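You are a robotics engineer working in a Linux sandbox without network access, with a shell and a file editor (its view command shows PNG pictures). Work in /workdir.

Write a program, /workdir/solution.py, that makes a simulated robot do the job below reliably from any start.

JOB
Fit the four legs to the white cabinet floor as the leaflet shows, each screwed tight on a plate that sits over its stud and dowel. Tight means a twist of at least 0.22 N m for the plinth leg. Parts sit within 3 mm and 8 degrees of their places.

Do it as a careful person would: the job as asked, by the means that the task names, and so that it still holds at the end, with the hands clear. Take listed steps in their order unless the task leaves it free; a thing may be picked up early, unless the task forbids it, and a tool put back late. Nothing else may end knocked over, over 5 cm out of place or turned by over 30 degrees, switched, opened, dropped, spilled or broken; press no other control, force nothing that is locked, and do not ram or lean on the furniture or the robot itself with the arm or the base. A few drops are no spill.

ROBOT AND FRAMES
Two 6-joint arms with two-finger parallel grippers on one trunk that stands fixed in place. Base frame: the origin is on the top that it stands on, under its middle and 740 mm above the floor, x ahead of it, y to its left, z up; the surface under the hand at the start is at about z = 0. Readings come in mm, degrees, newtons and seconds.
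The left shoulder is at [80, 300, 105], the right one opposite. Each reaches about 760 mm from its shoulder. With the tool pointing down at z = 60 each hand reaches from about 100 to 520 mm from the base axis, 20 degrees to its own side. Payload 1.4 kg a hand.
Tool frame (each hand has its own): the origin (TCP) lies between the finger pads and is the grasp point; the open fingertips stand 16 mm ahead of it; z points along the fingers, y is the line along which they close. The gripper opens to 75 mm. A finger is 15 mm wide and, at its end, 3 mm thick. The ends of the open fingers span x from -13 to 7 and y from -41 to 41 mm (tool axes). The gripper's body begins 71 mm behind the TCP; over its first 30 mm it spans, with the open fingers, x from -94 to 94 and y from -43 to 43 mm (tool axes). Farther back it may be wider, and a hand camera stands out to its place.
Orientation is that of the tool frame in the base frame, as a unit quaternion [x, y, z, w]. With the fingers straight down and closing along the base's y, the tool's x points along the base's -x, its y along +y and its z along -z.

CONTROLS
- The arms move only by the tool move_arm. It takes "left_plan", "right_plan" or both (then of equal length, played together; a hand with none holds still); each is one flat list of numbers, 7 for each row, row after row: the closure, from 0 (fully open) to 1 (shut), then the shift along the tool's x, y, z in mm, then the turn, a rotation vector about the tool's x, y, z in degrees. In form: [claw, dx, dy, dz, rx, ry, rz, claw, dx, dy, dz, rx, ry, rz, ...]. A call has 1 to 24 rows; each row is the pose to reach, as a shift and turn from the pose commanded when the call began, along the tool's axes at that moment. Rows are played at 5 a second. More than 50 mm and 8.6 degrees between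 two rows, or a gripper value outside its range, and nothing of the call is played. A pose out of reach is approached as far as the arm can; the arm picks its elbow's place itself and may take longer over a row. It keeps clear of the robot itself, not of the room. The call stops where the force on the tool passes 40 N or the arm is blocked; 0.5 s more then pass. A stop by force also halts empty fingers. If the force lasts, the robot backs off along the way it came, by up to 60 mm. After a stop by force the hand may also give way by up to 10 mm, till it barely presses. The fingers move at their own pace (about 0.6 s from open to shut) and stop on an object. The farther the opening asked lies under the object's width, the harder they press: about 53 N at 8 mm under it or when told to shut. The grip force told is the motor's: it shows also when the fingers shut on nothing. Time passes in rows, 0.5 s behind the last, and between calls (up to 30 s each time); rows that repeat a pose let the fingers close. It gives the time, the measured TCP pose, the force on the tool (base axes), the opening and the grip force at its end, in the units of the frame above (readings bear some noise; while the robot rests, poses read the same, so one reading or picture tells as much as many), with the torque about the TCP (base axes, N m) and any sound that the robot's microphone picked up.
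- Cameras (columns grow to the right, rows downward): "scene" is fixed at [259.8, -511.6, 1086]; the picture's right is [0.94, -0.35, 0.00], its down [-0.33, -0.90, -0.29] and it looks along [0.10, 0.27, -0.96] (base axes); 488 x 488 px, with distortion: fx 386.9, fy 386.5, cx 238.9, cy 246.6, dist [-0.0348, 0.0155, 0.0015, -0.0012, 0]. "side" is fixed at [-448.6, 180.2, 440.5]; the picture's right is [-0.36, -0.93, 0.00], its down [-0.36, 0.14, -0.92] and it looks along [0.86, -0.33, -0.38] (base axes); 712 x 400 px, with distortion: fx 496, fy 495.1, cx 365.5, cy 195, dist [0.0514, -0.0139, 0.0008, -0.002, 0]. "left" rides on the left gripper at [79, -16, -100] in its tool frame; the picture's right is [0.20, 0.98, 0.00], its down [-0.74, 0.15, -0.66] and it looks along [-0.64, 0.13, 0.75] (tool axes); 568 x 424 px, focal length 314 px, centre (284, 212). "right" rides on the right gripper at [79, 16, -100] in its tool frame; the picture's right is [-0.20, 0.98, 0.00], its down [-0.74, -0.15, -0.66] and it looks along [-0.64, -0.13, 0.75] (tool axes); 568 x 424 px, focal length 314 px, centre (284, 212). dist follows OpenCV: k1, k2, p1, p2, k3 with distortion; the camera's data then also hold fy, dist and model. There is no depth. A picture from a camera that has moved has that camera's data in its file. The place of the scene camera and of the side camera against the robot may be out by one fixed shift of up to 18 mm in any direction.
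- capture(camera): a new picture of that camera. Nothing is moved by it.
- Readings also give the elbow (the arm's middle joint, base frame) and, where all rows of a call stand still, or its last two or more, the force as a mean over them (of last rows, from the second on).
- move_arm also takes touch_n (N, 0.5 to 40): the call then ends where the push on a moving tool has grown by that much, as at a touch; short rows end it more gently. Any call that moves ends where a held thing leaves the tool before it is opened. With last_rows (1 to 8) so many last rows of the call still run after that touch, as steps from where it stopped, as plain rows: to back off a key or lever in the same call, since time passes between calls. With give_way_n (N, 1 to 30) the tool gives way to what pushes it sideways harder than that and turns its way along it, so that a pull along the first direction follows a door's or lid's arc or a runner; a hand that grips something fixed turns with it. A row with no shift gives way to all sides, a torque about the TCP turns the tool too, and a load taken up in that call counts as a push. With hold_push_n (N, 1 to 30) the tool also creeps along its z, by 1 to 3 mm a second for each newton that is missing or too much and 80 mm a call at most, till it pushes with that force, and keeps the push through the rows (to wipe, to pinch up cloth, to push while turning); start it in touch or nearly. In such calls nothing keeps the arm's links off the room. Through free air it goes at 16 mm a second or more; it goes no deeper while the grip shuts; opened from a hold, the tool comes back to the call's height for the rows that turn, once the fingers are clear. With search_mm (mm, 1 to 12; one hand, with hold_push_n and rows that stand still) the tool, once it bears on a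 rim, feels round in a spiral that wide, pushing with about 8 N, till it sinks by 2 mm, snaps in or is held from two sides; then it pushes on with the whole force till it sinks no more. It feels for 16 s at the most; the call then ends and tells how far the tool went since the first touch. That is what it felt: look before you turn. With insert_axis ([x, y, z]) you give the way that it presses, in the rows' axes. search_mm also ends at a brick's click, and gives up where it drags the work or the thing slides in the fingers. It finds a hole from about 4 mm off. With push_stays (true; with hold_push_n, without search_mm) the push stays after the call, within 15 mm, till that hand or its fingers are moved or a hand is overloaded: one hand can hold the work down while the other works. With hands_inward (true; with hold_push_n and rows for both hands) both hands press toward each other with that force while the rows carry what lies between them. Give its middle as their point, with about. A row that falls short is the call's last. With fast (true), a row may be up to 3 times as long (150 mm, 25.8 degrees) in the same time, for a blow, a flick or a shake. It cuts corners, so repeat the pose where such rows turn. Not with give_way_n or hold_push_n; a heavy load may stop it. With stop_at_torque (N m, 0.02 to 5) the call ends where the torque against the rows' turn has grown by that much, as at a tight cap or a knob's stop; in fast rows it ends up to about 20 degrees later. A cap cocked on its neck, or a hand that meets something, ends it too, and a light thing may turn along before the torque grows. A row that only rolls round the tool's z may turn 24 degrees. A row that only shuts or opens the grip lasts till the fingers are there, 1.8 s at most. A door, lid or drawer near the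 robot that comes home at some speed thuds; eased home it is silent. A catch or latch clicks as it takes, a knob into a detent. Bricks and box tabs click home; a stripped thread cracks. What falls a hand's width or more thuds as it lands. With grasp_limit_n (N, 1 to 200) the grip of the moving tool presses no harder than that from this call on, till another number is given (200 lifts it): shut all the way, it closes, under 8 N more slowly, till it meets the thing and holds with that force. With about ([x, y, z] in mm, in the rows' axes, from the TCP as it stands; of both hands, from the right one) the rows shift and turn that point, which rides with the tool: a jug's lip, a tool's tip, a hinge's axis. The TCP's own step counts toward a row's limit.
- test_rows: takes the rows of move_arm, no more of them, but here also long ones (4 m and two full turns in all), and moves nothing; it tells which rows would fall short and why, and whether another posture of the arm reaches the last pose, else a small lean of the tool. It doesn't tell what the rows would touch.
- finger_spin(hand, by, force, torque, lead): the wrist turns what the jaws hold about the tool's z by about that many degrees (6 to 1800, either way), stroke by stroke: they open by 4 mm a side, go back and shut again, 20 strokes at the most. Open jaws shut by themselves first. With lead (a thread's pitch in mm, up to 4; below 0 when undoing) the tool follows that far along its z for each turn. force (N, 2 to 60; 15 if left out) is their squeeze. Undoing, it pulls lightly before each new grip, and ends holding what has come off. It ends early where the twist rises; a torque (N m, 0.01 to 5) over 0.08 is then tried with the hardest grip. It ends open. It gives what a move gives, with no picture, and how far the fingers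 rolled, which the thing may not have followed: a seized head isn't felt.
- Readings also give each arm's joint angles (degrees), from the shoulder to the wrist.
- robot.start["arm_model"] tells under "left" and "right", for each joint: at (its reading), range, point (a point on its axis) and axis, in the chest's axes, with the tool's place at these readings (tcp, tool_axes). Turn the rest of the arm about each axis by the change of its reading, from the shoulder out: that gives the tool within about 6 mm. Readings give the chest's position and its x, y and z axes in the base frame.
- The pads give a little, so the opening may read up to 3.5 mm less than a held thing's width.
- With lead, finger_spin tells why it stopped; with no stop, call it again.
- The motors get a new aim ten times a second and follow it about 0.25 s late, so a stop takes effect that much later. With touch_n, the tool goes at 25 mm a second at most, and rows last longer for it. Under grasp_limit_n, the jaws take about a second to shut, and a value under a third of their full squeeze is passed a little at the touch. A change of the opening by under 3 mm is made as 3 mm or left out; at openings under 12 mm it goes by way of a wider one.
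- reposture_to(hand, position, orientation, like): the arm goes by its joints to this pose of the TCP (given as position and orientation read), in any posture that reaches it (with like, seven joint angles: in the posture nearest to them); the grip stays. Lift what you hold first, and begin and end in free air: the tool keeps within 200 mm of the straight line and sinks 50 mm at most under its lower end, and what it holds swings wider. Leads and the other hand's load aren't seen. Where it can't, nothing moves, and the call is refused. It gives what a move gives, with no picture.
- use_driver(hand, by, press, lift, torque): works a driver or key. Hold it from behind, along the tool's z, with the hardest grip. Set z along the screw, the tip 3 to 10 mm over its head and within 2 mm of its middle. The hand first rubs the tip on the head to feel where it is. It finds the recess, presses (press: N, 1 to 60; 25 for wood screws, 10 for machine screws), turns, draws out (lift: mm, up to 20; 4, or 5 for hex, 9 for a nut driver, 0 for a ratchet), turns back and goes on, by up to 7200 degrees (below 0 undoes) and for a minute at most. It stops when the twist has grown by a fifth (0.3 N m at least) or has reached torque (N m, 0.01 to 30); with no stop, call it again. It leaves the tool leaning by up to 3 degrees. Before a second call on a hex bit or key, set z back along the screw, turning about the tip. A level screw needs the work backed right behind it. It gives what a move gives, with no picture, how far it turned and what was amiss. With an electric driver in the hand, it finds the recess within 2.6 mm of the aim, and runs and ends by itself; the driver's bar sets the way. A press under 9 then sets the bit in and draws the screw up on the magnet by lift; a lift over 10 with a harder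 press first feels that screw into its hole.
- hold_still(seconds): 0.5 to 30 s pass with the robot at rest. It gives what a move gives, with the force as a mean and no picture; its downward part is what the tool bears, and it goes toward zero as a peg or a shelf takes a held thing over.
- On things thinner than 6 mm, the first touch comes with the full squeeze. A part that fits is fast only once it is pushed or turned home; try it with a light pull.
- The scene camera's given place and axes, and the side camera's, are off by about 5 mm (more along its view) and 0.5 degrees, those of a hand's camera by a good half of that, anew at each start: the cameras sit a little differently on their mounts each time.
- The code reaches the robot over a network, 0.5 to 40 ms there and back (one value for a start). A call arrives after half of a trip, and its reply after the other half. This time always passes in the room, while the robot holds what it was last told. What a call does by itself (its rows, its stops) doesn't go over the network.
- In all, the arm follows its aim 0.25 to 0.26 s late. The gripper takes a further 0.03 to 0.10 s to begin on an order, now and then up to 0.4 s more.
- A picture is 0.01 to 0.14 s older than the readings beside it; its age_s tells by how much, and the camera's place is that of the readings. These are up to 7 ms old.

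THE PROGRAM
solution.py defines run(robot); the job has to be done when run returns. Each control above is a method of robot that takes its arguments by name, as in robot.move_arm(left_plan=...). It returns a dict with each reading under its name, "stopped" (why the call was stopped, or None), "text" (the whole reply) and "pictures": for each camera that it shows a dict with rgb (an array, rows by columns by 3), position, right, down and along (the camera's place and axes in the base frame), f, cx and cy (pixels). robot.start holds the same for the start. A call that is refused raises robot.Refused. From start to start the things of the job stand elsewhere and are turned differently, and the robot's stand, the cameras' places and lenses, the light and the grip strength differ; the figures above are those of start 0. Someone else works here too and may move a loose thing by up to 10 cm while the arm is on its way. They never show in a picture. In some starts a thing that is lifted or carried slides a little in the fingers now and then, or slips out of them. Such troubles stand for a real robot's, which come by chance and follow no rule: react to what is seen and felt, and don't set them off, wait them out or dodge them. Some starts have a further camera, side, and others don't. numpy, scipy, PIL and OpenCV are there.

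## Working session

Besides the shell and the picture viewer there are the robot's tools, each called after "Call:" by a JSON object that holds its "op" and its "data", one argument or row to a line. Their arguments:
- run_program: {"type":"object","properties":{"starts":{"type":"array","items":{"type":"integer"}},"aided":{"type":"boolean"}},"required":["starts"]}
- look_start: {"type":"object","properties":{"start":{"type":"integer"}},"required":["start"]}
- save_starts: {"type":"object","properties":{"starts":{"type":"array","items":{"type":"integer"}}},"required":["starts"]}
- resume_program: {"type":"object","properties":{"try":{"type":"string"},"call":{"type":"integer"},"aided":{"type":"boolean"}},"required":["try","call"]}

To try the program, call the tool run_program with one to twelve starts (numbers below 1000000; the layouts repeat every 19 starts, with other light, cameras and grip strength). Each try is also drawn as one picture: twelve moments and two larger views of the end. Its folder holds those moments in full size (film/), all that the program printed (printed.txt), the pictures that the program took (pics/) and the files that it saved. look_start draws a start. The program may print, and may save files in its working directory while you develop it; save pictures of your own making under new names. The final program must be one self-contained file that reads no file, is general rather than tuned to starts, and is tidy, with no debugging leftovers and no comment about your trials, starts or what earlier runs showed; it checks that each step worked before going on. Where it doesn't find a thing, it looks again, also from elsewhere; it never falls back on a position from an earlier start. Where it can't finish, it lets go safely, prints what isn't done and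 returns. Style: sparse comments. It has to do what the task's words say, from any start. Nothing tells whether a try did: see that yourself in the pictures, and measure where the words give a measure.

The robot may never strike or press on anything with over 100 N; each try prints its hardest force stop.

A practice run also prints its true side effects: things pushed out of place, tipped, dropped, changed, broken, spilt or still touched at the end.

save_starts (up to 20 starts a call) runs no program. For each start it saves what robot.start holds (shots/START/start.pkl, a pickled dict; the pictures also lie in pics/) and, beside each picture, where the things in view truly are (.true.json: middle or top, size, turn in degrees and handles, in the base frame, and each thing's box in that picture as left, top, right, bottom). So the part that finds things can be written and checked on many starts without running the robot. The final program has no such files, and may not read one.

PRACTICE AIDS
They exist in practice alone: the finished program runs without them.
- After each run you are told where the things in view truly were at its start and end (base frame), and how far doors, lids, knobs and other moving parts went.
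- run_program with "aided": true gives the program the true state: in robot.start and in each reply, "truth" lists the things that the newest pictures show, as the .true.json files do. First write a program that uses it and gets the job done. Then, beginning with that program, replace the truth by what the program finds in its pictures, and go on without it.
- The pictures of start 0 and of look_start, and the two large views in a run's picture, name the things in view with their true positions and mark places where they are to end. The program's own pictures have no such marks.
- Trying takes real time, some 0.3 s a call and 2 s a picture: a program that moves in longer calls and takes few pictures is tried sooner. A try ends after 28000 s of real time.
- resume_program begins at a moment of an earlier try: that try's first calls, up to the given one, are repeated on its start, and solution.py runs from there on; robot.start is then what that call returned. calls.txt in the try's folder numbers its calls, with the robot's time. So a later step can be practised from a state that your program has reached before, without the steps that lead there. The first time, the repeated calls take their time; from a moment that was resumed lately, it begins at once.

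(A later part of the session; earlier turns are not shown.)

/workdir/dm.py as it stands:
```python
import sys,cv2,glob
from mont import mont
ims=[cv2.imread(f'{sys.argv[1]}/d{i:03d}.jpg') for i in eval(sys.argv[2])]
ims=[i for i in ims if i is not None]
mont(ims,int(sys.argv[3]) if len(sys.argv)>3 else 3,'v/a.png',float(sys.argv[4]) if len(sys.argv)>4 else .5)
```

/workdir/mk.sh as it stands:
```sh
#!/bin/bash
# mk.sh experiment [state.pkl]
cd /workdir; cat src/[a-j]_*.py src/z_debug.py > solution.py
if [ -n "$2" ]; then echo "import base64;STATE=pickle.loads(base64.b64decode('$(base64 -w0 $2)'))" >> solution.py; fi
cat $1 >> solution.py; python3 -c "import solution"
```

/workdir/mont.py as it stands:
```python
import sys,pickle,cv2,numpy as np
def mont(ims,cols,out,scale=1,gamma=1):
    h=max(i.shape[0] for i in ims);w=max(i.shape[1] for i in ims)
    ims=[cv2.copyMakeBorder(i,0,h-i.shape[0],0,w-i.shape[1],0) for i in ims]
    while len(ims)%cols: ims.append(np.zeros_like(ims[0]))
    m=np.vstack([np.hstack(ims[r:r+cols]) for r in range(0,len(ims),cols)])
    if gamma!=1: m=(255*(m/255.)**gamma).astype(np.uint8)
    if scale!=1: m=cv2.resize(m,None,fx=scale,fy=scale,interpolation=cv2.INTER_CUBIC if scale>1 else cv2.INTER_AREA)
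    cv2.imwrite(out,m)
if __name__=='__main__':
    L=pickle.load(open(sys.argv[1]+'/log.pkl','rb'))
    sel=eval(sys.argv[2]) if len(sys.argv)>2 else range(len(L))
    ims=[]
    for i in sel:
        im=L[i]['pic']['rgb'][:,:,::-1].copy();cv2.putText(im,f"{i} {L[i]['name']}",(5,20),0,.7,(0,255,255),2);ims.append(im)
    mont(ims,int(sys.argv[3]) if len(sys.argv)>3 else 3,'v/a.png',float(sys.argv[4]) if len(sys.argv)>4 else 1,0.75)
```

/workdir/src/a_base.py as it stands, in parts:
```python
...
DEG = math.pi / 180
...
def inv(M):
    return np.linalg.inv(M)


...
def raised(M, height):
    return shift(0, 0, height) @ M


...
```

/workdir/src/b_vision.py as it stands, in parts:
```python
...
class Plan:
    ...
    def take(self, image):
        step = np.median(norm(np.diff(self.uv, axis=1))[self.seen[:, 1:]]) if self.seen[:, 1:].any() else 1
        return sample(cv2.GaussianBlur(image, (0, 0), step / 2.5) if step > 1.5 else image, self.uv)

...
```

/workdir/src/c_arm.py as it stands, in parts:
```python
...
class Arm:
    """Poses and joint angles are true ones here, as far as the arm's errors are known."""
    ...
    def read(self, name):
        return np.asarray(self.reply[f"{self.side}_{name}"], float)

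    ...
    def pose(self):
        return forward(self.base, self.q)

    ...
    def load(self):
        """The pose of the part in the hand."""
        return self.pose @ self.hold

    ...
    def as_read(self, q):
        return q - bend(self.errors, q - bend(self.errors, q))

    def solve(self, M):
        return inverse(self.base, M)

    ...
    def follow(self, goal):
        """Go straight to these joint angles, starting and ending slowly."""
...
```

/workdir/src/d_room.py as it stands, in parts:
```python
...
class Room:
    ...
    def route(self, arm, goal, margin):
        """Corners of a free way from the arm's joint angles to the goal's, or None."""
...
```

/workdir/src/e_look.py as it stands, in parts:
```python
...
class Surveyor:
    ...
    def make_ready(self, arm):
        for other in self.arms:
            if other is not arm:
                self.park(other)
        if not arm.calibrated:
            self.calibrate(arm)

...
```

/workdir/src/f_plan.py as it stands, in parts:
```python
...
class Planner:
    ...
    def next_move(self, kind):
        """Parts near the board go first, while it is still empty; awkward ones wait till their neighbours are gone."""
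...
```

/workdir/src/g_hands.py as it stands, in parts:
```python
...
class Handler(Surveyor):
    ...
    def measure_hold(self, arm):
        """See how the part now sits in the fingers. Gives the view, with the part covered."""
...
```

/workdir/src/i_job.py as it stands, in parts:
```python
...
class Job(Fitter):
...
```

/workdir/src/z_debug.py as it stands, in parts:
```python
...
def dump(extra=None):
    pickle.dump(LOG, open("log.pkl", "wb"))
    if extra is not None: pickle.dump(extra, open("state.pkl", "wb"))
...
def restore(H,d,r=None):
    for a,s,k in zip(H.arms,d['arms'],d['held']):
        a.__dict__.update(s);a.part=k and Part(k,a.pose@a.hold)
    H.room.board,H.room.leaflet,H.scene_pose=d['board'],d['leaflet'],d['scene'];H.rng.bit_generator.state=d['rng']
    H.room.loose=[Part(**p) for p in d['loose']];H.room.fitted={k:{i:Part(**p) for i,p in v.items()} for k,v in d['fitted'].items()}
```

```bash
cd /workdir && cat > lg.sh <<'EOF'
#!/bin/bash
# lg.sh run [from] : short log
grep -vE "^[0-9]+ (survey|board|hold|near)|^ twist| SHORT" runs/$1/printed.txt | cut -c1-${2:-170}
EOF
chmod +x lg.sh; ./lg.sh 019_start9 | head -150
```

```text
 calibrated left [-0.9  -3.47 -0.18  0.59 -0.08 -0.32  1.   -0.72  0.73  0.07  0.14  0.09 -1.33  1.15  1.47 -0.33 -0.09  0.01] 1.64
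 calibrated right [-10.95   2.59   0.25   0.72  -0.02  -1.34  -1.63   3.38  -1.55   0.05   0.15   0.08  -0.66   0.35   0.51  -0.1   -0.12  -0.02] 1.35
 MOVE right plate [ 115. -124.   13.] cost 3.1 tilt 0 h 13 seat 3 [231. -84.  18.] t 213.30
38 locate right plate 0.91 1.00 [-0.04  8.36 -3.48] [1.   0.35]
 grip right 49.10 [-0.31 -0.08 -0.49  0.07  0.11 -0.22] [-0.39 -0.53 -1.36 -0.27  0.2  -0.32] [0.1 0.1 0.1]
 grip right 37.30 [-0.36 -0.42  2.28  0.2  -0.11  0.12] [-0.08 -1.2   1.33 -0.41  0.18  0.02] [ 0.2 -0.1  0.1]
 stud right 0 [0. 0.] [0.64 0.21] -5.39 [-0.6 -0.1  0.8]
 dowel right 0.00 [ 0.23  0.84 -0.17  0.28 -1.13  0.54] [3.3 2.8 9. ] [ 0.87  0.01 -0.17]
45 check right 0.91 1.00 [-0.57 -0.33  0.45  0.28  0.08  0.53]
 MOVE right plate [ 259. -236.    9.] cost 3.1 tilt 0 h 13 seat 1 [375. -84.  18.] t 260.10
46 locate right plate 1.00 1.00 [ 0.   -0.95  0.  ] [ 1. -0.]
 grip right 37.30 [ 0.5   0.99 -0.28  0.13 -0.04  0.11] [ 0.69  0.67 -0.29  0.13 -0.04 -0.  ] [ 0.3  0.  -0.9]
 stud right 0 [0. 0.] [-0.1   0.39] -5.98 [ 0.7 -0.1  0.8]
 dowel right 0.00 [ 0.3   1.14 -1.09 -3.89  1.11 -0.19] [3.8 1.6 6.7] [ 1.05  0.58 -1.06]
53 check right 0.92 1.00 [-0.07  0.51 -1.43  0.12 -0.02 -0.4 ]
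 MOVE left plate [147. 189.   8.] cost 3.8 tilt 0 h 13 seat 0 [375. 140.  18.] t 299.50
54 locate left plate 0.99 1.00 [-1.23  4.06  1.87] [1.  1.1]
 MOVE left plate [145. 193.  10.] cost 3.2 tilt 0 h 13 seat 0 [375. 140.  18.] t 318.30
55 locate left plate 1.00 1.00 [ 0.28  1.3  -0.25] [1.   0.85]
 grip left 37.00 [ 0.55 -0.02  0.05  0.41  0.28  0.05] [ 0.66 -0.12 -0.17  0.23  0.14 -0.02] [-0.2 -0.3  0.7]
 stud left 0 [0. 0.] [ 0.3  -1.49] -5.42 [ 4.6 -2.1  1.9]
 dowel left 0.00 [ 1.25 -1.31 -2.19 -0.88 -0.71 -0.12] [ 3.8 -3.1  5.5] [ 1.79 -0.47 -2.16]
62 check left 0.88 1.00 [ 0.51 -0.81 -1.91 -0.17  0.11  0.13]
 MOVE left plate [289. 434.   9.] cost 3.0 tilt 0 h 13 seat 2 [231. 140.  18.] t 354.40
63 locate left plate 0.99 1.00 [-3.    3.24  0.05] [1.   0.05]
 grip left 38.60 [ 0.05  0.19  1.22 -0.18  0.24 -0.21] [ 0.04  0.58  1.4  -0.13  0.09 -0.1 ] [1.5 0.3 0.9]
 stud left 0 [0. 0.] [0.53 0.24] -5.87 [ 0.6 -0.5  0.9]
 dowel left 0.00 [ 1.   -0.32 -2.23 -0.68 -0.75  0.26] [-0.1 -1.4  8.9] [ 0.25 -1.01 -2.23]
70 check left 0.86 1.00 [ 0.69 -0.09 -1.98 -0.4   0.17  0.1 ]
 MOVE left leg [259. 307.  20.] cost 11.1 tilt -97 h 77 seat None [280.  81.  33.] t 393.10
71 locate left leg 0.79 1.00 [-4.88  2.69  0.54] [ 0.18 13.38]
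 grip left 47.00 [ 0.36  0.11  0.53  0.16 -0.18 -0.15] [-0.01  0.31  0.05  0.17  0.07 -0.27] [ 0.3 -0.4  0.9]
 put left [-0.7  -1.71  0.02 -0.83  0.28  0.22] [2.1 0.9 6.6]
 MOVE left leg [242.  58.  38.] cost 7.5 tilt 54 h 77 seat None [233.  28.  18.] t 422.30
75 locate left leg 0.94 0.89 [2.66 0.06 2.01] [ 0.16 33.42]
 grip left 47.00 [-0.01 -0.38  0.61 -0.02 -0.03 -0.02] [ 0.28  0.12 -0.59  0.01 -0.02 -0.13] [-0.5 -0.1  0.5]
 put left [ 0.66 -7.26  0.91 -2.22  0.08  0.28] [ 0.8 -0.5  4.9]
 MOVE left leg [232.  24.  60.] cost 4.5 tilt 8 h 77 seat 2 [231. 140.  36.] t 459.90
79 locate left leg 0.90 1.00 [2.05 2.28 0.07] [ 1.   18.08]
 grip left 46.40 [ 0.37  0.36 -0.09  0.03  0.   -0.03] [ 0.47  0.46 -0.19  0.03  0.   -0.03] [-0.5  0.4 -1.3]
 stud left 0 [0. 0.] [ 0.27 -0.22] 1.15 [ 0.7 -2.1  8.2]
 stud left 1 [-0.5  0.5] [-1.35 -1.48] -5.93 [-2.2 -0.8  2.3]
 thread left [-1.6  -1.44  6.12 -0.24  0.15  0.01] [-1.17  0.92  6.31]
 stroke left 390.00 180.00 30.00
 STOP left stopped in row 7 (left hand): the torque grew by the amount asked; the commanded pose is now the measured one 592.30 [ 0.7  0.7 -0.4] [-0.53  0.01  0.  ]
 tight left 1050.00 [ 0.61 -0.02  0.72] 598.70
85 check left 0.87 1.00 [-1.46 -1.24  1.15 -0.19  0.54 -0.  ]
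 MOVE right leg [ 331. -322.   20.] cost 7.7 tilt 61 h 77 seat None [303. -92.  18.] t 601.90
86 locate right leg 0.90 0.86 [ 0.2  -2.21  1.35] [ 0.15 15.45]
 grip right 47.00 [ 0.2   0.29 -0.67 -0.18 -0.06  0.32] [-0.03  0.1  -0.61 -0.01 -0.09  0.23] [ 1.  -0.3  1.2]
 put right [ 5.59  5.42 -0.29  1.07 -1.57 -0.37] [-2.7 -0.7  5. ]
 MOVE right leg [306. -90.  60.] cost 4.7 tilt 8 h 77 seat 3 [231. -84.  36.] t 637.50
90 locate right leg 0.89 1.00 [-2.59  0.37 -0.55] [ 1.   17.45]
 grip right 46.70 [-0.2  -0.69 -1.07  0.03  0.09  0.  ] [-0.19 -0.56 -1.36 -0.23  0.12  0.1 ] [-0.7  0.   0.6]
 stud right 0 [0. 0.] [0.52 1.64] -0.40 [0.7 1.3 9.7]
 stud right 1 [ 0.   -0.25] [ 0.5  -1.11] -5.93 [0.7 1.7 0.5]
 thread right [ 1.45  0.63  4.6   1.01 -0.85  0.01] [1.25 1.53 4.44]
 stroke right 410.00 180.00 50.00
 STOP right stopped in row 11 (right hand): the torque grew by the amount asked; the commanded pose is now the measured one 773.30 [-0.3  0.7 -0.4] [-0.19 -0.18 -0.11]
 tight right 1030.00 [0.   0.27 0.87] 781.30
96 check right 0.94 1.00 [ 0.18 -1.29 -0.57 -0.16  0.07  0.  ]
 MOVE left leg [551. 275.  15.] cost 11.5 tilt 97 h 77 seat None [280.  81.  33.] t 784.60
97 locate left leg 0.82 0.55 [-0.05 -7.9   1.49] [ 0.09 12.4 ]
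 grip left 46.40 [-0.43 -0.   -1.31 -0.04  0.12 -0.14] [-1.73 -0.1  -2.25  0.01  0.54 -0.16] [-2.3 -0.2  0.6]
 put left [-1.57 -1.04  0.51 -0.55  0.14  0.08] [ 2.2 -0.8  9.5]
 MOVE left leg [242.  59.  38.] cost 7.8 tilt 54 h 77 seat None [233. -12.  18.] t 829.90
101 locate left leg 0.85 0.92 [ 2.94 -2.41  2.68] [ 0.17 33.93]
 grip left 47.00 [-0.55 -0.19 -0.64  0.1   0.11  0.26] [-0.16 -0.47 -0.75  0.01  0.08  0.13] [-0.9 -1.9  0.7]
 put left [ 3.74 -6.21  2.3  -1.39 -0.67  0.11] [-0.4 -0.2  2.1]
 MOVE left leg [235. -18.  60.] cost 4.8 tilt 16 h 77 seat 0 [375. 140.  36.] t 861.40
105 locate left leg 0.87 1.00 [-1.14  0.85  1.31] [ 1.   19.31]
 grip left 47.00 [ 0.31 -0.77 -0.02 -0.17  0.    0.13] [ 0.01  0.23 -1.58  0.08  0.03 -0.05] [-0.4  1.2  0.1]
 stud left 0 [0. 0.] [ 0.26 -2.01] 0.73 [-2.9  1.2  3. ]
 stud left 1 [0. 0.] [0.2  1.14] 0.95 [ 1.6 -1.8  4.1]
 stud left 2 [ 0.   -0.25] [-0.45 -1.24] -5.29 [-0.2 -1.5 -0.2]
 thread left [-1.36 -3.4   5.56 -0.98  0.45 -0.71] [-1.32  2.33  6.1 ]
 stroke left 395.00 180.00 35.00
 STOP left stopped in row 22 (left hand): the arm was blocked; the commanded pose is now the measured one 909.30 [-0.2  0.6 -1.3] [0.18 0.3  0.03]
Trying again: row 1 steps farther than a row can; nothing moved.
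 MOVE right leg [ 531. -250.   20.] cost 14.5 tilt -93 h 50 seat None [282.  33.  33.] t 925.50
112 locate right leg 0.75 1.00 [ 3.64 -2.81 -5.4 ] [0.11 9.74]
 grip right 29.70 [ 0.09 -0.57 -0.07 -0.1  -0.19  0.01] [ 0.19  0.14  0.54 -0.06 -0.19 -0.04] [ 1.5 -1.   1.6]
 STOP right stopped in row 6 (right hand): the held thing left the tool; the commanded pose is now the measured one 945.60 [-2.1  0.2 -0.4] [-0.01 -0.03  0.03]
Trying again: the leg slipped out of the right hand.
 MOVE right leg [ 655. -472.   21.] cost 8.6 tilt -45 h 77 seat None [233.  28.  18.] t 1098.80
138 locate right leg 0.60 1.00 [ -5.6  -44.47   1.55] [ 0.19 14.42]
 MOVE right leg [ 650. -516.   22.] cost 8.7 tilt -45 h 77 seat None [233.  28.  18.] t 1103.90
139 locate right leg 0.50 1.00 [ 1.72  5.39 -2.14] [ 0.17 12.97]
Trying again: the leg is not where it was seen.
 MOVE left leg [385. 113.  60.] cost 4.8 tilt 16 h 77 seat 0 [375. 140.  36.] t 1197.60
153 locate left leg 0.28 1.00 [ 4.07  1.13 -0.6 ] [ 1.   16.67]
Trying again: the leg is not where it was seen.
 MOVE left leg [384. 117.  60.] cost 4.8 tilt 16 h 77 seat 0 [375. 140.  36.] t 1241.80
160 locate left leg 0.23 1.00 [-1.98 -6.09 -0.75] [ 1.   16.89]
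Trying again: the leg is not where it was seen.
 MOVE left leg [375. 130.  70.] cost 4.8 tilt 16 h 77 seat 0 [375. 140.  36.] t 1316.60
172 locate left leg 0.63 1.00 [2.92 9.1  6.22] [ 1.   33.78]
 grip left 47.00 [-0.08 -0.23 -0.57 -0.15 -0.04  0.09] [-1.07 -0.73 -0.46 -0.22  0.1  -0.04] [-0.8  0.7  0.5]
 STOP left stopped in row 11 (left hand): the force on the tool passed its limit at 40 N (the readings are from after the stop); the commanded pose is now the measured on
 STOP left stopped in row 2 (left hand): the force on the tool passed its limit at 40 N (the readings are from after the stop); the commanded pose is now the measured one
 stud left 0 [0. 0.] [-0.39 -0.07] -4.93 [ -0.5  -0.4 -21.8]
 thread left [ 3.46  0.25  5.9   0.51 -2.29 -0.44] [3.69 0.84 5.7 ]
 stroke left 395.00 180.00 35.00
Trying again: row 1 steps farther than a row can; nothing moved.
 MOVE right leg [ 666. -483.   20.] cost 8.5 tilt -45 h 77 seat None [233.  28.  18.] t 1589.70
217 locate right leg 0.37 1.00 [-0.21 -1.56  0.96] [ 0.23 10.93]
Trying again: the leg is not where it was seen.
 MOVE right leg [-10. -43.  20.] cost 15.6 tilt 114 h 14 seat None [342. -40.  33.] t 1654.30
226 locate right leg 0.18 0.88 [-0.32  0.47  5.16] [0.42 7.37]
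Trying again: the leg is not where it was seen.
 MOVE left leg [444. 187.  44.] cost 4.8 tilt 16 h 77 seat 0 [375. 140.  36.] t 1939.80
271 locate left leg 0.14 1.00 [-11.63  -8.68   1.66] [1.   3.32]
Trying again: the leg is not where it was seen.
 MOVE left leg [380. 106.  61.] cost 4.8 tilt 16 h 77 seat 0 [375. 140.  36.] t 2003.10
281 locate left leg 0.36 1.00 [ 3.71  8.05 -2.25] [ 1.   15.94]
Trying again: the leg is not where it was seen.
 MOVE right leg [ 653. -471.   21.] cost 9.4 tilt -16 h 77 seat None [233.  28.  18.] t 2345.40
334 locate right leg 0.33 1.00 [ 5.18 -2.06  2.65] [ 0.3  10.59]
Trying again: the leg is not where it was seen.
 MOVE left leg [375.  90.  60.] cost 4.8 tilt 16 h 77 seat 0 [375. 140.  36.] t 2399.60
344 locate left leg 0.15 1.00 [1.02 8.23 0.57] [ 1.   18.23]
Trying again: the leg is not where it was seen.
 MOVE right leg [ 638. -513.   20.] cost 9.4 tilt 54 h 77 seat None [233.  28.  18.] t 2698.10
394 locate right leg 0.46 1.00 [6.28 8.34 1.19] [-0.04 23.28]
Trying again: the leg is not where it was seen.
 MOVE left leg [432. 187.  21.] cost 9.8 tilt 68 h 77 seat None [233.  28.  18.] t 2787.90
408 locate left leg 0.09 0.83 [-5.02  3.09  1.03] [ 0.12 16.42]
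Trying again: the leg is not where it was seen.
 MOVE left leg [375.  94.  61.] cost 4.8 tilt 16 h 77 seat 0 [375. 140.  36.] t 3002.10
443 locate left leg 0.25 1.00 [1.75 2.23 1.78] [ 1.   20.18]
Trying again: the leg is not where it was seen.
Giving up: no further leg was found within reach.
Not done: 2 leg(s) not fitted.
```

```bash
cd /workdir && grep -n -A22 "thread left \[-1.36" runs/019_start9/printed.txt | cut -c1-220; python3 dm.py runs/019_start9 "[109,110,111,112,113,114,115,138,172]" 3 0.45
```

```text
177: thread left [-1.36 -3.4   5.56 -0.98  0.45 -0.71] [-1.32  2.33  6.1 ]
178- stroke left 395.00 180.00 35.00
179- STOP left stopped in row 22 (left hand): the arm was blocked; the commanded pose is now the measured one 909.30 [-0.2  0.6 -1.3] [0.18 0.3  0.03]
180- twist left 0.02 -142.68
181- twist left 0.09 -144.26
182- twist left 0.09 -146.71
183-Trying again: row 1 steps farther than a row can; nothing moved.
184-111 survey  [('leg', 531.0, -250.0, 0.66), ('leg', 19.0, -37.0, 0.31)]
185- MOVE right leg [ 531. -250.   20.] cost 14.5 tilt -93 h 50 seat None [282.  33.  33.] t 925.50
186-112 locate right leg 0.75 1.00 [ 3.64 -2.81 -5.4 ] [0.11 9.74]
187-113 near right 0.72 1.00 [-3.3   2.68  3.58]
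188- grip right 29.70 [ 0.09 -0.57 -0.07 -0.1  -0.19  0.01] [ 0.19  0.14  0.54 -0.06 -0.19 -0.04] [ 1.5 -1.   1.6]
189-114 hold right 0.84 0.64 [ 4.37  0.02 -3.9 ] [ 0.04 -0.6  -0.87] 29.70
190- STOP right stopped in row 6 (right hand): the held thing left the tool; the commanded pose is now the measured one 945.60 [-2.1  0.2 -0.4] [-0.01 -0.03  0.03]
191-Trying again: the leg slipped out of the right hand.
192- SHORT right  far as the arm can: row 3 (row 3: joint 4 at its end (1 is at the shoulder); short by 5.0 mm and 0.0 degrees)
193-115 survey  [('leg', 19.0, -37.0, 0.31)]
194-116 survey  [('leg', 19.0, -37.0, 0.31)]
195-117 survey  [('leg', 19.0, -37.0, 0.31), ('plate', 672.0, -484.0, 0.31)]
196-118 survey  [('leg', 19.0, -37.0, 0.31)]
197-119 survey  [('leg', 19.0, -37.0, 0.31)]
198-120 survey  [('leg', 19.0, -37.0, 0.31)]
199-121 survey  [('leg', 19.0, -37.0, 0.31)]
```

View /workdir/v/a.png

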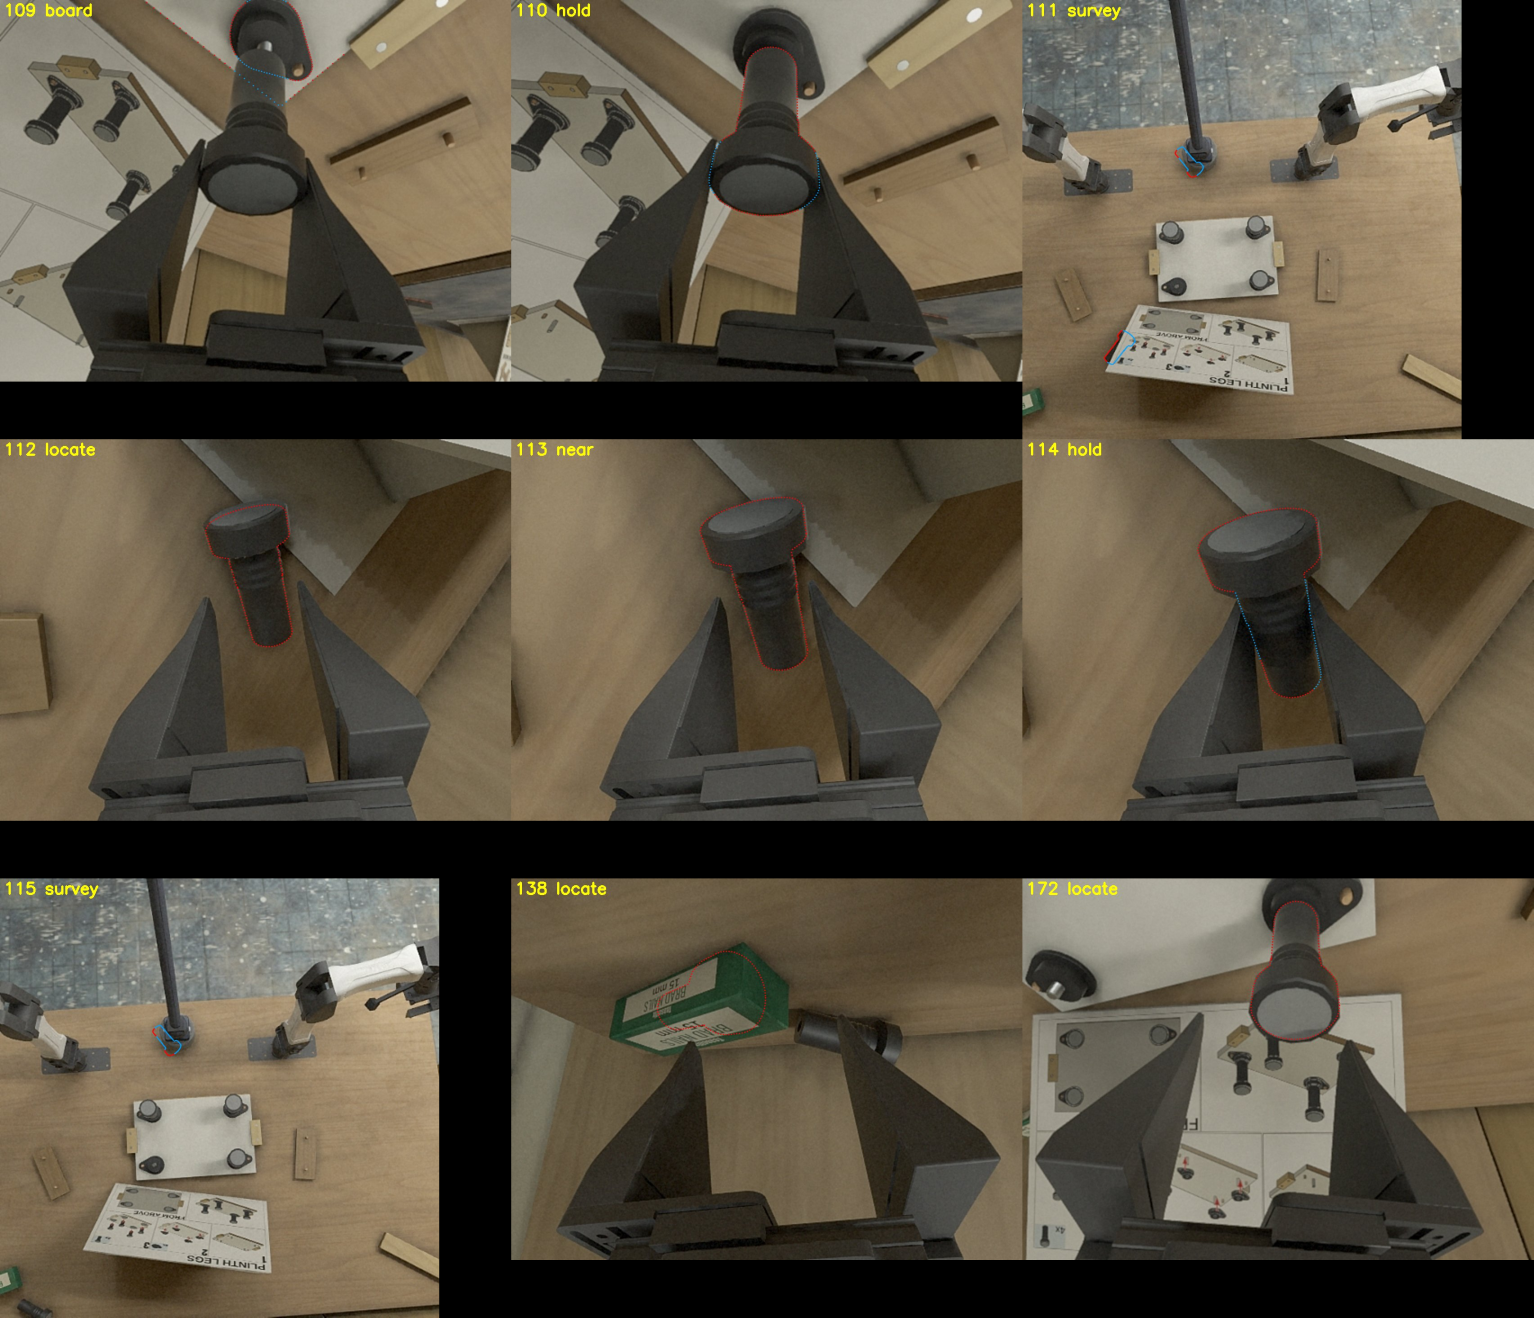

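```bash
cd /workdir && awk '$2>=925 && $2<=950' runs/019_start9/calls.txt | tr '\n' ';'; ls runs/019_start9/s*.pkl | tr '\n' ' '
cat > exp/e3.py <<'EOF'

def run(robot):
    job=Job(robot);restore(job,STATE)
    for a in job.arms: a.reply=robot.hold_still(seconds=0.5)
    move=job.next_move('leg');arm=move.arm
    job.make_ready(arm);job.take(move)
    for k in range(6):
        arm.reply=robot.hold_still(seconds=1.0); print(arm.opening,arm.read('grasp_force'),arm.pose[:3,3]);job.measure_hold(arm)
    q=arm.solve(raised(move.target,28)@inv(arm.hold))
    c=job.room.route(arm,q,25)
    for a,b in zip(c,c[1:]):
      for f in np.linspace(0,1,8)[1:]:
        try: arm.follow(a+(b-a)*f); print(f,arm.opening,arm.load[:3,3],arm.load[:3,2]);job.measure_hold(arm)
        except Failed as e: print(e,arm.reply['text'][-300:],arm.load[:3,3]);dump();return
    dump()
EOF
./mk.sh exp/e3.py runs/019_start9/s0925.pkl
```

```text
759 925.5 s move_arm;760 925.5 s capture;761 927.7 s test_rows;762 932.3 s move_arm;763 933.3 s hold_still;764 933.3 s capture;765 933.7 s test_rows;766 934.6 s move_arm;767 935.3 s move_arm;768 936.3 s hold_still;769 936.4 s capture;770 937.2 s move_arm;771 938.1 s move_arm;772 939.1 s move_arm;773 939.8 s move_arm;774 940.7 s move_arm;775 942.1 s move_arm;776 943.1 s hold_still;777 943.1 s capture;778 943.5 s test_rows;779 945.6 s move_arm;780 946.8 s move_arm;781 947.9 s move_arm;782 947.9 s test_rows;runs/019_start9/s0213.pkl runs/019_start9/s0260.pkl runs/019_start9/s0299.pkl runs/019_start9/s0318.pkl runs/019_start9/s0354.pkl runs/019_start9/s0393.pkl runs/019_start9/s0422.pkl runs/019_start9/s0459.pkl runs/019_start9/s0601.pkl runs/019_start9/s0637.pkl runs/019_start9/s0784.pkl runs/019_start9/s0829.pkl runs/019_start9/s0861.pkl runs/019_start9/s0925.pkl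 runs/019_start9/s1098.pkl runs/019_start9/s1103.pkl runs/019_start9/s1197.pkl runs/019_start9/s1241.pkl runs/019_start9/s1316.pkl runs/019_start9/s1589.pkl runs/019_start9/s1654.pkl runs/019_start9/s1939.pkl runs/019_start9/s2003.pkl runs/019_start9/s2345.pkl runs/019_start9/s2399.pkl runs/019_start9/s2698.pkl runs/019_start9/s2787.pkl runs/019_start9/s3002.pkl 
```

Call:
{"op": "resume_program", "data": {
  "try": "runs/019_start9",
  "call": 760
}}

```text
start 9: the program ran to its end; ended at 969 s after 42 calls; force stops 0; side effects: none; picture: runs/020_start9/film.png
truly, at the start (base frame, mm): leg plate middle [286.0, 444.0, 9.0], turned 125.0 degrees; leg plate middle [157.0, 206.0, 9.0], turned 47.0 degrees; leg plate middle [127.0, -110.0, 9.0], turned 24.0 degrees; leg plate middle [250.0, -234.0, 9.0], turned -176.0 degrees; plinth leg middle [260.0, 310.0, 20.0], turned -105.0 degrees; plinth leg middle [555.0, 265.0, 20.0], turned 149.0 degrees; plinth leg middle [332.0, -320.0, 20.0], turned -20.0 degrees; plinth leg middle [533.0, -248.0, 20.0], turned -135.0 degrees; leg stand middle [372.0, 338.0, 13.0], turned -97.0 degrees; leg stand middle [379.0, -372.0, 13.0], turned -68.0 degrees; leaflet middle [551.0, -6.0, 133.0], turned -100.0 degrees; brad box middle [670.0, -530.0, 18.0], turned -73.0 degrees; pine offcut middle [670.0, 610.0, 10.0], turned -121.0 degrees
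truly, at the end (base frame, mm): leg plate middle [234.0, 152.0, 27.0], turned 90.0 degrees; leg plate middle [377.0, 152.0, 27.0], turned 91.0 degrees; leg plate middle [233.0, -92.0, 27.0], turned -90.0 degrees; leg plate middle [377.0, -91.0, 27.0], turned -90.0 degrees; plinth leg middle [233.0, 142.0, 79.0], turned 45.0 degrees; plinth leg middle [377.0, 142.0, 82.0], turned 40.0 degrees; plinth leg middle [233.0, -82.0, 79.0], turned -152.0 degrees; plinth leg middle [537.0, -251.0, 21.0], turned -71.0 degrees; leg stand middle [379.0, -372.0, 13.0], turned -68.0 degrees; leaflet middle [551.0, -6.0, 133.0], turned -100.0 degrees; brad box middle [670.0, -530.0, 18.0], turned -73.0 degrees
 MOVE right leg [ 531. -250.   20.] cost 14.5 tilt -93 h 50 seat None [282.  33.  33.] t 927.60
0 locate right leg 0.72 1.00 [ 3.87 -2.38 -5.28] [0.11 9.9 ]
1 near right 0.72 1.00 [-3.74  1.36  3.19]
 grip right 29.70 [-0.04 -0.08  1.41 -0.12 -0.03  0.06] [-0.05  0.03  1.4  -0.02 -0.07  0.06] [2.7 0.1 2. ]
2 hold right 0.84 0.65 [ 4.78  0.34 -4.48] [ 0.01  2.03 -0.19] 29.70
29.7 52.8 [ 526.04 -250.39   55.32]
3 hold right 0.85 0.65 [ 0.06 -0.03 -0.21] [-0.    0.16  0.02] 29.70
29.7 53.1 [ 526.16 -250.39   55.44]
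4 hold right 0.85 0.65 [ 0.04 -0.11 -0.08] [-0.   -0.01  0.19] 29.70
29.7 53.3 [ 526.06 -250.6    55.64]
5 hold right 0.87 0.65 [-0.04  0.1   0.12] [ 0.   -0.06 -0.12] 29.70
29.7 53.3 [ 526.16 -250.6    55.64]
6 hold right 0.89 0.66 [-0.02 -0.01 -0.01] [-0.   -0.02  0.06] 29.70
29.7 53.3 [ 526.16 -250.5    55.74]
7 hold right 0.86 0.65 [ 0.03 -0.07 -0.1 ] [-0.    0.06  0.08] 29.70
29.7 53.2 [ 526.16 -250.5    55.84]
8 hold right 0.87 0.65 [0.03 0.03 0.06] [ 0.   -0.11 -0.1 ] 29.70
0.14285714285714285 29.7 [ 545.55 -273.3    63.96] [-0.82  0.57  0.07]
9 hold right 0.83 0.65 [-0.04 -0.05 -0.02] [-0.    0.05  0.11] 29.70
0.2857142857142857 29.7 [ 525.81 -267.56   84.79] [-0.88  0.47  0.  ]
10 hold right 0.87 0.65 [-0.71  0.08  0.61] [ 0.   -0.05 -0.14] 29.70
 STOP right stopped in row 4 (right hand): the held thing left the tool; the commanded pose is now the measured one 969.00 [0.7 0.1 0.1] [ 0.    0.02 -0.01]
the leg slipped out of the right hand .0, -305.1, 323.1]
right joints allow a turn about the tool's z of: [90.0, -140.0]
chest position: [0.1, 0.0, 105.0]
chest axes: [[1.0, 0.0, 0.0], [0.0, 1.0, 0.0], [0.0, 0.0, 1.0]]
stops so far: 1
stopped in row 4 (right hand): the held thing left the tool; the commanded pose is now the measured one [ 506.92 -264.88  105.62]
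```

```bash
cd /workdir && head -45 runs/019_start13/calls.txt | tr '\n' ';'
cat > exp/e4.py <<'EOF'

_play=Arm.play
def play(self,poses,touching=False,**o):
    q=self.as_read(self.solve(np.array(poses)))
    r=_play(self,poses,touching,**o)
    print(self.side,len(q),'want',q[0]/DEG,q[-1]/DEG,'\n   got',self.read('joint angles'),self.read_q/DEG)
    if 'out of reach' in self.reply['text']:
        print(q/DEG); raise SystemError
    return r
Arm.play=play
_run=run
def run(robot):
    try:_run(robot)
    except SystemError: pass
EOF
./mk.sh exp/e4.py; cat shots/*/pics/*.true.json | grep -o '"name": "[^"]*"' | sort | uniq -c | sort -rn
```

```text
1 3.6 s test_rows;2 5.5 s move_arm;3 9.9 s move_arm;4 11.6 s move_arm;5 11.6 s test_rows;6 15.6 s move_arm;7 15.6 s capture;8 17.6 s capture;9 18.7 s test_rows;10 20.9 s move_arm;11 20.9 s test_rows;12 23.0 s move_arm;13 23.1 s capture;14 24.1 s test_rows;15 26.2 s move_arm;16 26.3 s test_rows;17 29.4 s move_arm;18 29.4 s capture;19 30.7 s test_rows;20 33.0 s move_arm;21 33.1 s capture;22 34.2 s test_rows;23 37.5 s move_arm;24 38.2 s test_rows;25 40.9 s move_arm;26 42.3 s move_arm;27 44.2 s move_arm;28 45.3 s move_arm;29 47.3 s move_arm;30 48.3 s hold_still;31 48.3 s capture;32 49.7 s test_rows;33 52.6 s move_arm;34 53.3 s move_arm;35 54.2 s move_arm;36 55.0 s move_arm;37 56.0 s hold_still;38 56.0 s capture;39 57.2 s test_rows;40 58.2 s move_arm;41 59.1 s move_arm;42 59.8 s move_arm;43 60.5 s move_arm;44 61.5 s hold_still;45 61.6 s capture;    624 "name": "plinth leg"
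    624 "name": "leg plate"
    280 "name": "leg stand"
    156 "name": "leaflet"
    112 "name": "brad box"
     92 "name": "pine offcut"
```

Call:
{"op": "run_program", "data": {
  "starts": [13]
}}

```text
start 13: the program ran to its end; ended at 46 s after 27 calls; force stops 0; side effects: none; picture: runs/021_start13/film.png
truly, at the start (base frame, mm): leg plate middle [219.0, -74.0, 9.0], turned -167.0 degrees; leg plate middle [319.0, -26.0, 9.0], turned -51.0 degrees; leg plate middle [348.0, -476.0, 9.0], turned -5.0 degrees; leg plate middle [634.0, -379.0, 9.0], turned 56.0 degrees; plinth leg middle [86.0, -156.0, 20.0], turned 139.0 degrees; plinth leg middle [72.0, 87.0, 20.0], turned -104.0 degrees; plinth leg middle [511.0, -448.0, 21.0], turned -51.0 degrees; plinth leg middle [701.0, -398.0, 20.0], turned -84.0 degrees; pine offcut middle [255.0, 410.0, 10.0], turned -76.0 degrees; leaflet middle [550.0, 17.0, 133.0], turned -48.0 degrees; leg stand middle [145.0, -4.0, 13.0], turned -45.0 degrees
truly, at the end (base frame, mm): leg plate middle [219.0, -74.0, 9.0], turned -167.0 degrees; leg plate middle [319.0, -26.0, 9.0], turned -51.0 degrees; leg plate middle [348.0, -476.0, 9.0], turned -5.0 degrees; leg plate middle [634.0, -379.0, 9.0], turned 56.0 degrees; plinth leg middle [86.0, -156.0, 20.0], turned 139.0 degrees; plinth leg middle [72.0, 87.0, 20.0], turned -104.0 degrees; plinth leg middle [511.0, -448.0, 21.0], turned -51.0 degrees; plinth leg middle [701.0, -398.0, 20.0], turned -84.0 degrees
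  got [-100.5   -0.6    0.    78.7   82.2   89.8   -0.1] [-100.49   -0.62   78.74   82.19   -0.11   -0.1 ]
left 11 want [99.68 -2.33 79.46 82.13  0.87  0.3 ] [ -88.58  -26.48   87.47  183.59  -19.33 -171.83] 
   got [-88.  -49.4   0.   84.9  78.7  74.2  -5.1] [ -91.84  -26.78   88.1   184.51  -15.89 -174.83]
 SHORT left  far as the arm can: row 4 (row 4: joint 4 at its end (1 is at the shoulder); short by 9.0 mm and 5.0 degrees)
 SHORT left far as the arm can: row 6 (row 6: joint 4 at its end (1 is at the shoulder); short by 12.0 mm and 3.0 degrees)
left 34 want [ -91.31  -26.58   87.84  183.46  -15.84 -172.17] [-39.    -6.43  62.45  79.85 -11.15  90.09] 
   got [-17.2 -43.7   0.   74.1  88.1 147.5 -26.9] [-162.54  -21.98   77.81  185.9    57.39 -152.88]
[[ -91.31  -26.58   87.84  183.46  -15.84 -172.17]
 [ -90.25  -26.17   87.33  181.36  -15.75 -166.85]
 [ -88.66  -25.55   86.56  178.21  -15.61 -158.88]
 [ -87.06  -24.94   85.8   175.07  -15.46 -150.91]
 [ -85.65  -24.39   85.12  172.27  -15.34 -143.82]
 [ -84.06  -23.78   84.35  169.12  -15.19 -135.84]
 [ -82.47  -23.16   83.58  165.98  -15.05 -127.87]
 [ -80.88  -22.55   82.81  162.83  -14.91 -119.9 ]
 [ -79.11  -21.87   81.95  159.33  -14.75 -111.04]
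 [ -77.52  -21.26   81.18  156.18  -14.61 -103.06]
 [ -75.93  -20.64   80.41  153.03  -14.46  -95.09]
 [ -74.16  -19.96   79.55  149.53  -14.3   -86.23]
 [ -72.57  -19.35   78.78  146.38  -14.16  -78.25]
 [ -70.81  -18.67   77.92  142.87  -14.    -69.39]
 [ -69.22  -18.06   77.14  139.72  -13.86  -61.42]
 [ -67.45  -17.38   76.28  136.22  -13.7   -52.56]
 [ -65.68  -16.7    75.42  132.72  -13.54  -43.7 ]
 [ -64.09  -16.09   74.65  129.57  -13.4   -35.73]
 [ -62.33  -15.41   73.79  126.06  -13.24  -26.87]
 [ -60.56  -14.73   72.93  122.56  -13.08  -18.01]
 [ -58.97  -14.11   72.15  119.41  -12.94  -10.03]
 [ -57.2   -13.43   71.29  115.91  -12.78   -1.17]
 [ -55.43  -12.75   70.43  112.41  -12.62    7.69]
 [ -53.67  -12.07   69.57  108.9   -12.46   16.55]
 [ -52.08  -11.46   68.8   105.75  -12.32   24.52]
 [ -50.31  -10.78   67.94  102.25  -12.16   33.38]
 [ -48.72  -10.17   67.16   99.1   -12.02   41.36]
 [ -46.95   -9.49   66.31   95.6   -11.86   50.22]
 [ -45.36   -8.88   65.53   92.45  -11.72   58.19]
 [ -43.77   -8.27   64.76   89.3   -11.58   66.17]
 [ -42.18   -7.65   63.99   86.15  -11.43   74.14]
 [ -40.59   -7.04   63.22   83.    -11.29   82.11]
 [ -39.53   -6.63   62.71   80.9   -11.2    87.43]
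 [ -39.     -6.43   62.45   79.85  -11.15   90.09]]
```

```bash
cd /workdir && ./lg.sh 019_start15 150 | grep -vE "stud|thread|stroke|STOP|check|dowel" | head -70; ls runs/019_start15/s*.pkl | tail -2
```

```text
 calibrated left [-8.43 18.77  0.37  0.97 -0.18 -0.76 -1.46  0.65  1.39  0.06  0.21  0.2   3.38 -2.95 -3.54 -0.32 -0.01  0.06] 1.47
 MOVE left plate [ 173. -119.    9.] cost 3.7 tilt 30 h 15 seat 0 [ 382. -106.   18.] t 80.00
13 locate left plate 0.09 1.00 [-4.05 -2.22 -0.8 ] [ 1.   -0.81]
Trying again: the plate is not where it was seen.
 MOVE left plate [215. -83.   9.] cost 3.7 tilt 30 h 15 seat 0 [ 382. -106.   18.] t 95.80
15 locate left plate 1.00 1.00 [-1.91 -2.54  2.04] [1.   2.03]
 grip left 38.10 [-0.23 -1.31  0.2  -0.07 -0.01  0.32] [ 0.86 -0.49  0.4   0.1  -0.26  0.13] [-0.3  1.4  0.1]
 MOVE left plate [259. 103.   9.] cost 4.1 tilt 38 h 15 seat 2 [ 280. -208.   18.] t 142.50
23 locate left plate 0.99 1.00 [-3.76 -1.11  0.73] [1.   0.72]
 grip left 37.10 [ 0.66  0.26 -0.27  0.42  0.3   0.17] [ 0.55  0.26 -0.15  0.11 -0.03  0.25] [-0.4  1.5  1.5]
 MOVE right plate [ 342. -401.    9.] cost 6.3 tilt 0 h 13 seat 3 [ 439. -366.   18.] t 185.20
 calibrated right [ 9.41 26.31 -0.05  0.1  -0.62 -0.25  0.82  1.25 -3.99  0.04  0.21  0.17  2.05  2.45 -1.33 -0.17 -0.06 -0.06] 1.75
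 MOVE right plate [ 342. -401.    9.] cost 3.3 tilt 0 h 13 seat 3 [ 439. -366.   18.] t 227.50
38 locate right plate 1.00 1.00 [-2.38 -3.15 -0.02] [ 1.   -0.03]
 grip right 36.80 [-0.64 -0.17 -0.46  0.13 -0.13  0.36] [-0.43 -0.37 -0.55  0.15  0.03  0.37] [0.6 0.4 1. ]
 MOVE right plate [ 727. -271.    9.] cost 5.3 tilt 46 h 15 seat 1 [ 541. -264.   18.] t 276.80
46 locate right plate 0.98 1.00 [ 1.19 -0.61 -0.45] [ 1.   -0.45]
 grip right 37.10 [ 0.1   0.25  3.98  0.37 -0.26 -0.22] [ 0.98 -0.25  4.01  0.26 -0.6  -0.12] [5.1 0.5 2. ]
 MOVE right leg [352.  25.  18.] cost 7.8 tilt 68 h 77 seat None [ 390. -314.   18.] t 320.40
54 locate right leg 0.92 0.80 [-1.42  2.42  5.39] [ 0.13 17.93]
 grip right 46.90 [-0.09 -0.2  -1.06 -0.12  0.28  0.13] [-0.3   0.5  -1.11  0.06  0.09  0.09] [3.  1.2 2. ]
 put right [ 8.26 -2.46  1.18 -0.52 -2.31 -0.03] [-1.6  0.2  2.4]
 MOVE right leg [ 393. -315.   60.] cost 4.6 tilt 8 h 77 seat 2 [ 280. -208.   36.] t 353.90
58 locate right leg 0.87 1.00 [-0.48  0.96  0.09] [ 1.   18.09]
 grip right 46.90 [-1.02 -0.21 -0.96  0.05  0.25 -0.5 ] [-1.01  0.09 -1.17  0.15  0.24 -0.38] [0.  0.2 1.3]
 tight right 1045.00 [0.26 0.86 0.76] 483.70
 MOVE left leg [128.  96.  20.] cost 7.9 tilt 54 h 77 seat None [ 411. -236.   18.] t 486.90
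65 locate left leg 0.96 1.00 [-5.2  -4.09  4.7 ] [ 0.16 18.31]
 MOVE left leg [123.  92.  25.] cost 8.8 tilt -45 h 77 seat None [ 325. -151.   18.] t 507.30
Trying again: row 2 steps farther than a row can; nothing moved.
 MOVE right leg [ 631. -615.   20.] cost 8.6 tilt -45 h 77 seat None [ 390. -314.   18.] t 524.60
67 locate right leg 0.91 1.00 [ 1.53 -5.   -0.31] [ 0.13 14.34]
 grip right 46.50 [ 0.02 -1.82  2.59 -0.31 -0.17  0.08] [-1.69 -1.21 -2.09  0.23  0.51  0.1 ] [ 1.4 -0.4 -0.1]
 put right [ 2.84  2.03 -2.53  0.4  -0.9   0.01] [ 0.5 -0.6  4.3]
 MOVE right leg [ 392. -311.   60.] cost 4.9 tilt 16 h 77 seat 0 [ 382. -106.   36.] t 560.50
71 locate right leg 0.93 1.00 [ 1.09 -0.81 -0.24] [ 1.   17.76]
 grip right 46.90 [-0.14  0.19 -0.72 -0.01  0.23  0.06] [-0.15 -0.3  -1.1   0.02  0.34 -0.17] [-0.3  0.1  0.8]
 tight right 1035.00 [0.14 0.73 0.77] 693.10
 MOVE left leg [123.  92.  25.] cost 9.7 tilt 61 h 77 seat None [ 411. -236.   18.] t 696.40
78 locate left leg 0.96 0.89 [ 0.95  1.04 -2.28] [ 0.12 17.78]
 MOVE right leg [124.  93.  23.] cost 10.9 tilt 110 h 77 seat None [ 433. -216.   33.] t 715.10
79 locate right leg 0.92 0.74 [0.24 6.71 4.99] [ 0.16 20.91]
 grip right 46.50 [-0.43 -0.64 -0.42 -0.3   0.16 -0.19] [-0.03 -0.34 -0.83 -0.22  0.13 -0.33] [ 0.9 -0.8 -0.1]
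 put right [ 0.37 -0.08 -1.62 -0.31 -0.11 -0.02] [5.8 1.7 7.8]
 MOVE right leg [ 434. -258.   38.] cost 7.9 tilt 61 h 77 seat None [ 390. -314.   18.] t 769.40
83 locate right leg 0.96 0.92 [-2.76 -0.28 -1.22] [ 0.11 32.23]
 grip right 46.90 [ 0.14  0.47 -0.37  0.09 -0.02 -0.11] [ 0.04  1.12 -1.01 -0.14  0.35  0.14] [-1.9  0.3  0. ]
 put right [11.46 -1.58 -0.12 -0.47 -2.5   0.14] [-0.9  0.1  3. ]
 MOVE right leg [ 397. -314.   60.] cost 4.9 tilt 16 h 77 seat 3 [ 439. -366.   36.] t 802.30
87 locate right leg 0.92 1.00 [ 0.19  0.15 -0.45] [ 1.   17.55]
 grip right 46.90 [ 0.02 -0.34  0.36 -0.13 -0.06  0.05] [ 0.51 -0.14 -0.15 -0.   -0.07 -0.05] [ 1.4 -0.2  2.1]
 tight right 1035.00 [0.22 0.02 0.71] 936.10
 MOVE right leg [ 768. -469.   20.] cost 17.9 tilt 135 h 50 seat None [ 370. -337.   33.] t 939.40
94 locate right leg 0.84 0.84 [-0.17 -2.04 -3.9 ] [ 0.14 10.6 ]
Giving up: no further leg was found within reach.
Not done: 1 leg(s) not fitted.
runs/019_start15/s0802.pkl
runs/019_start15/s0939.pkl
```

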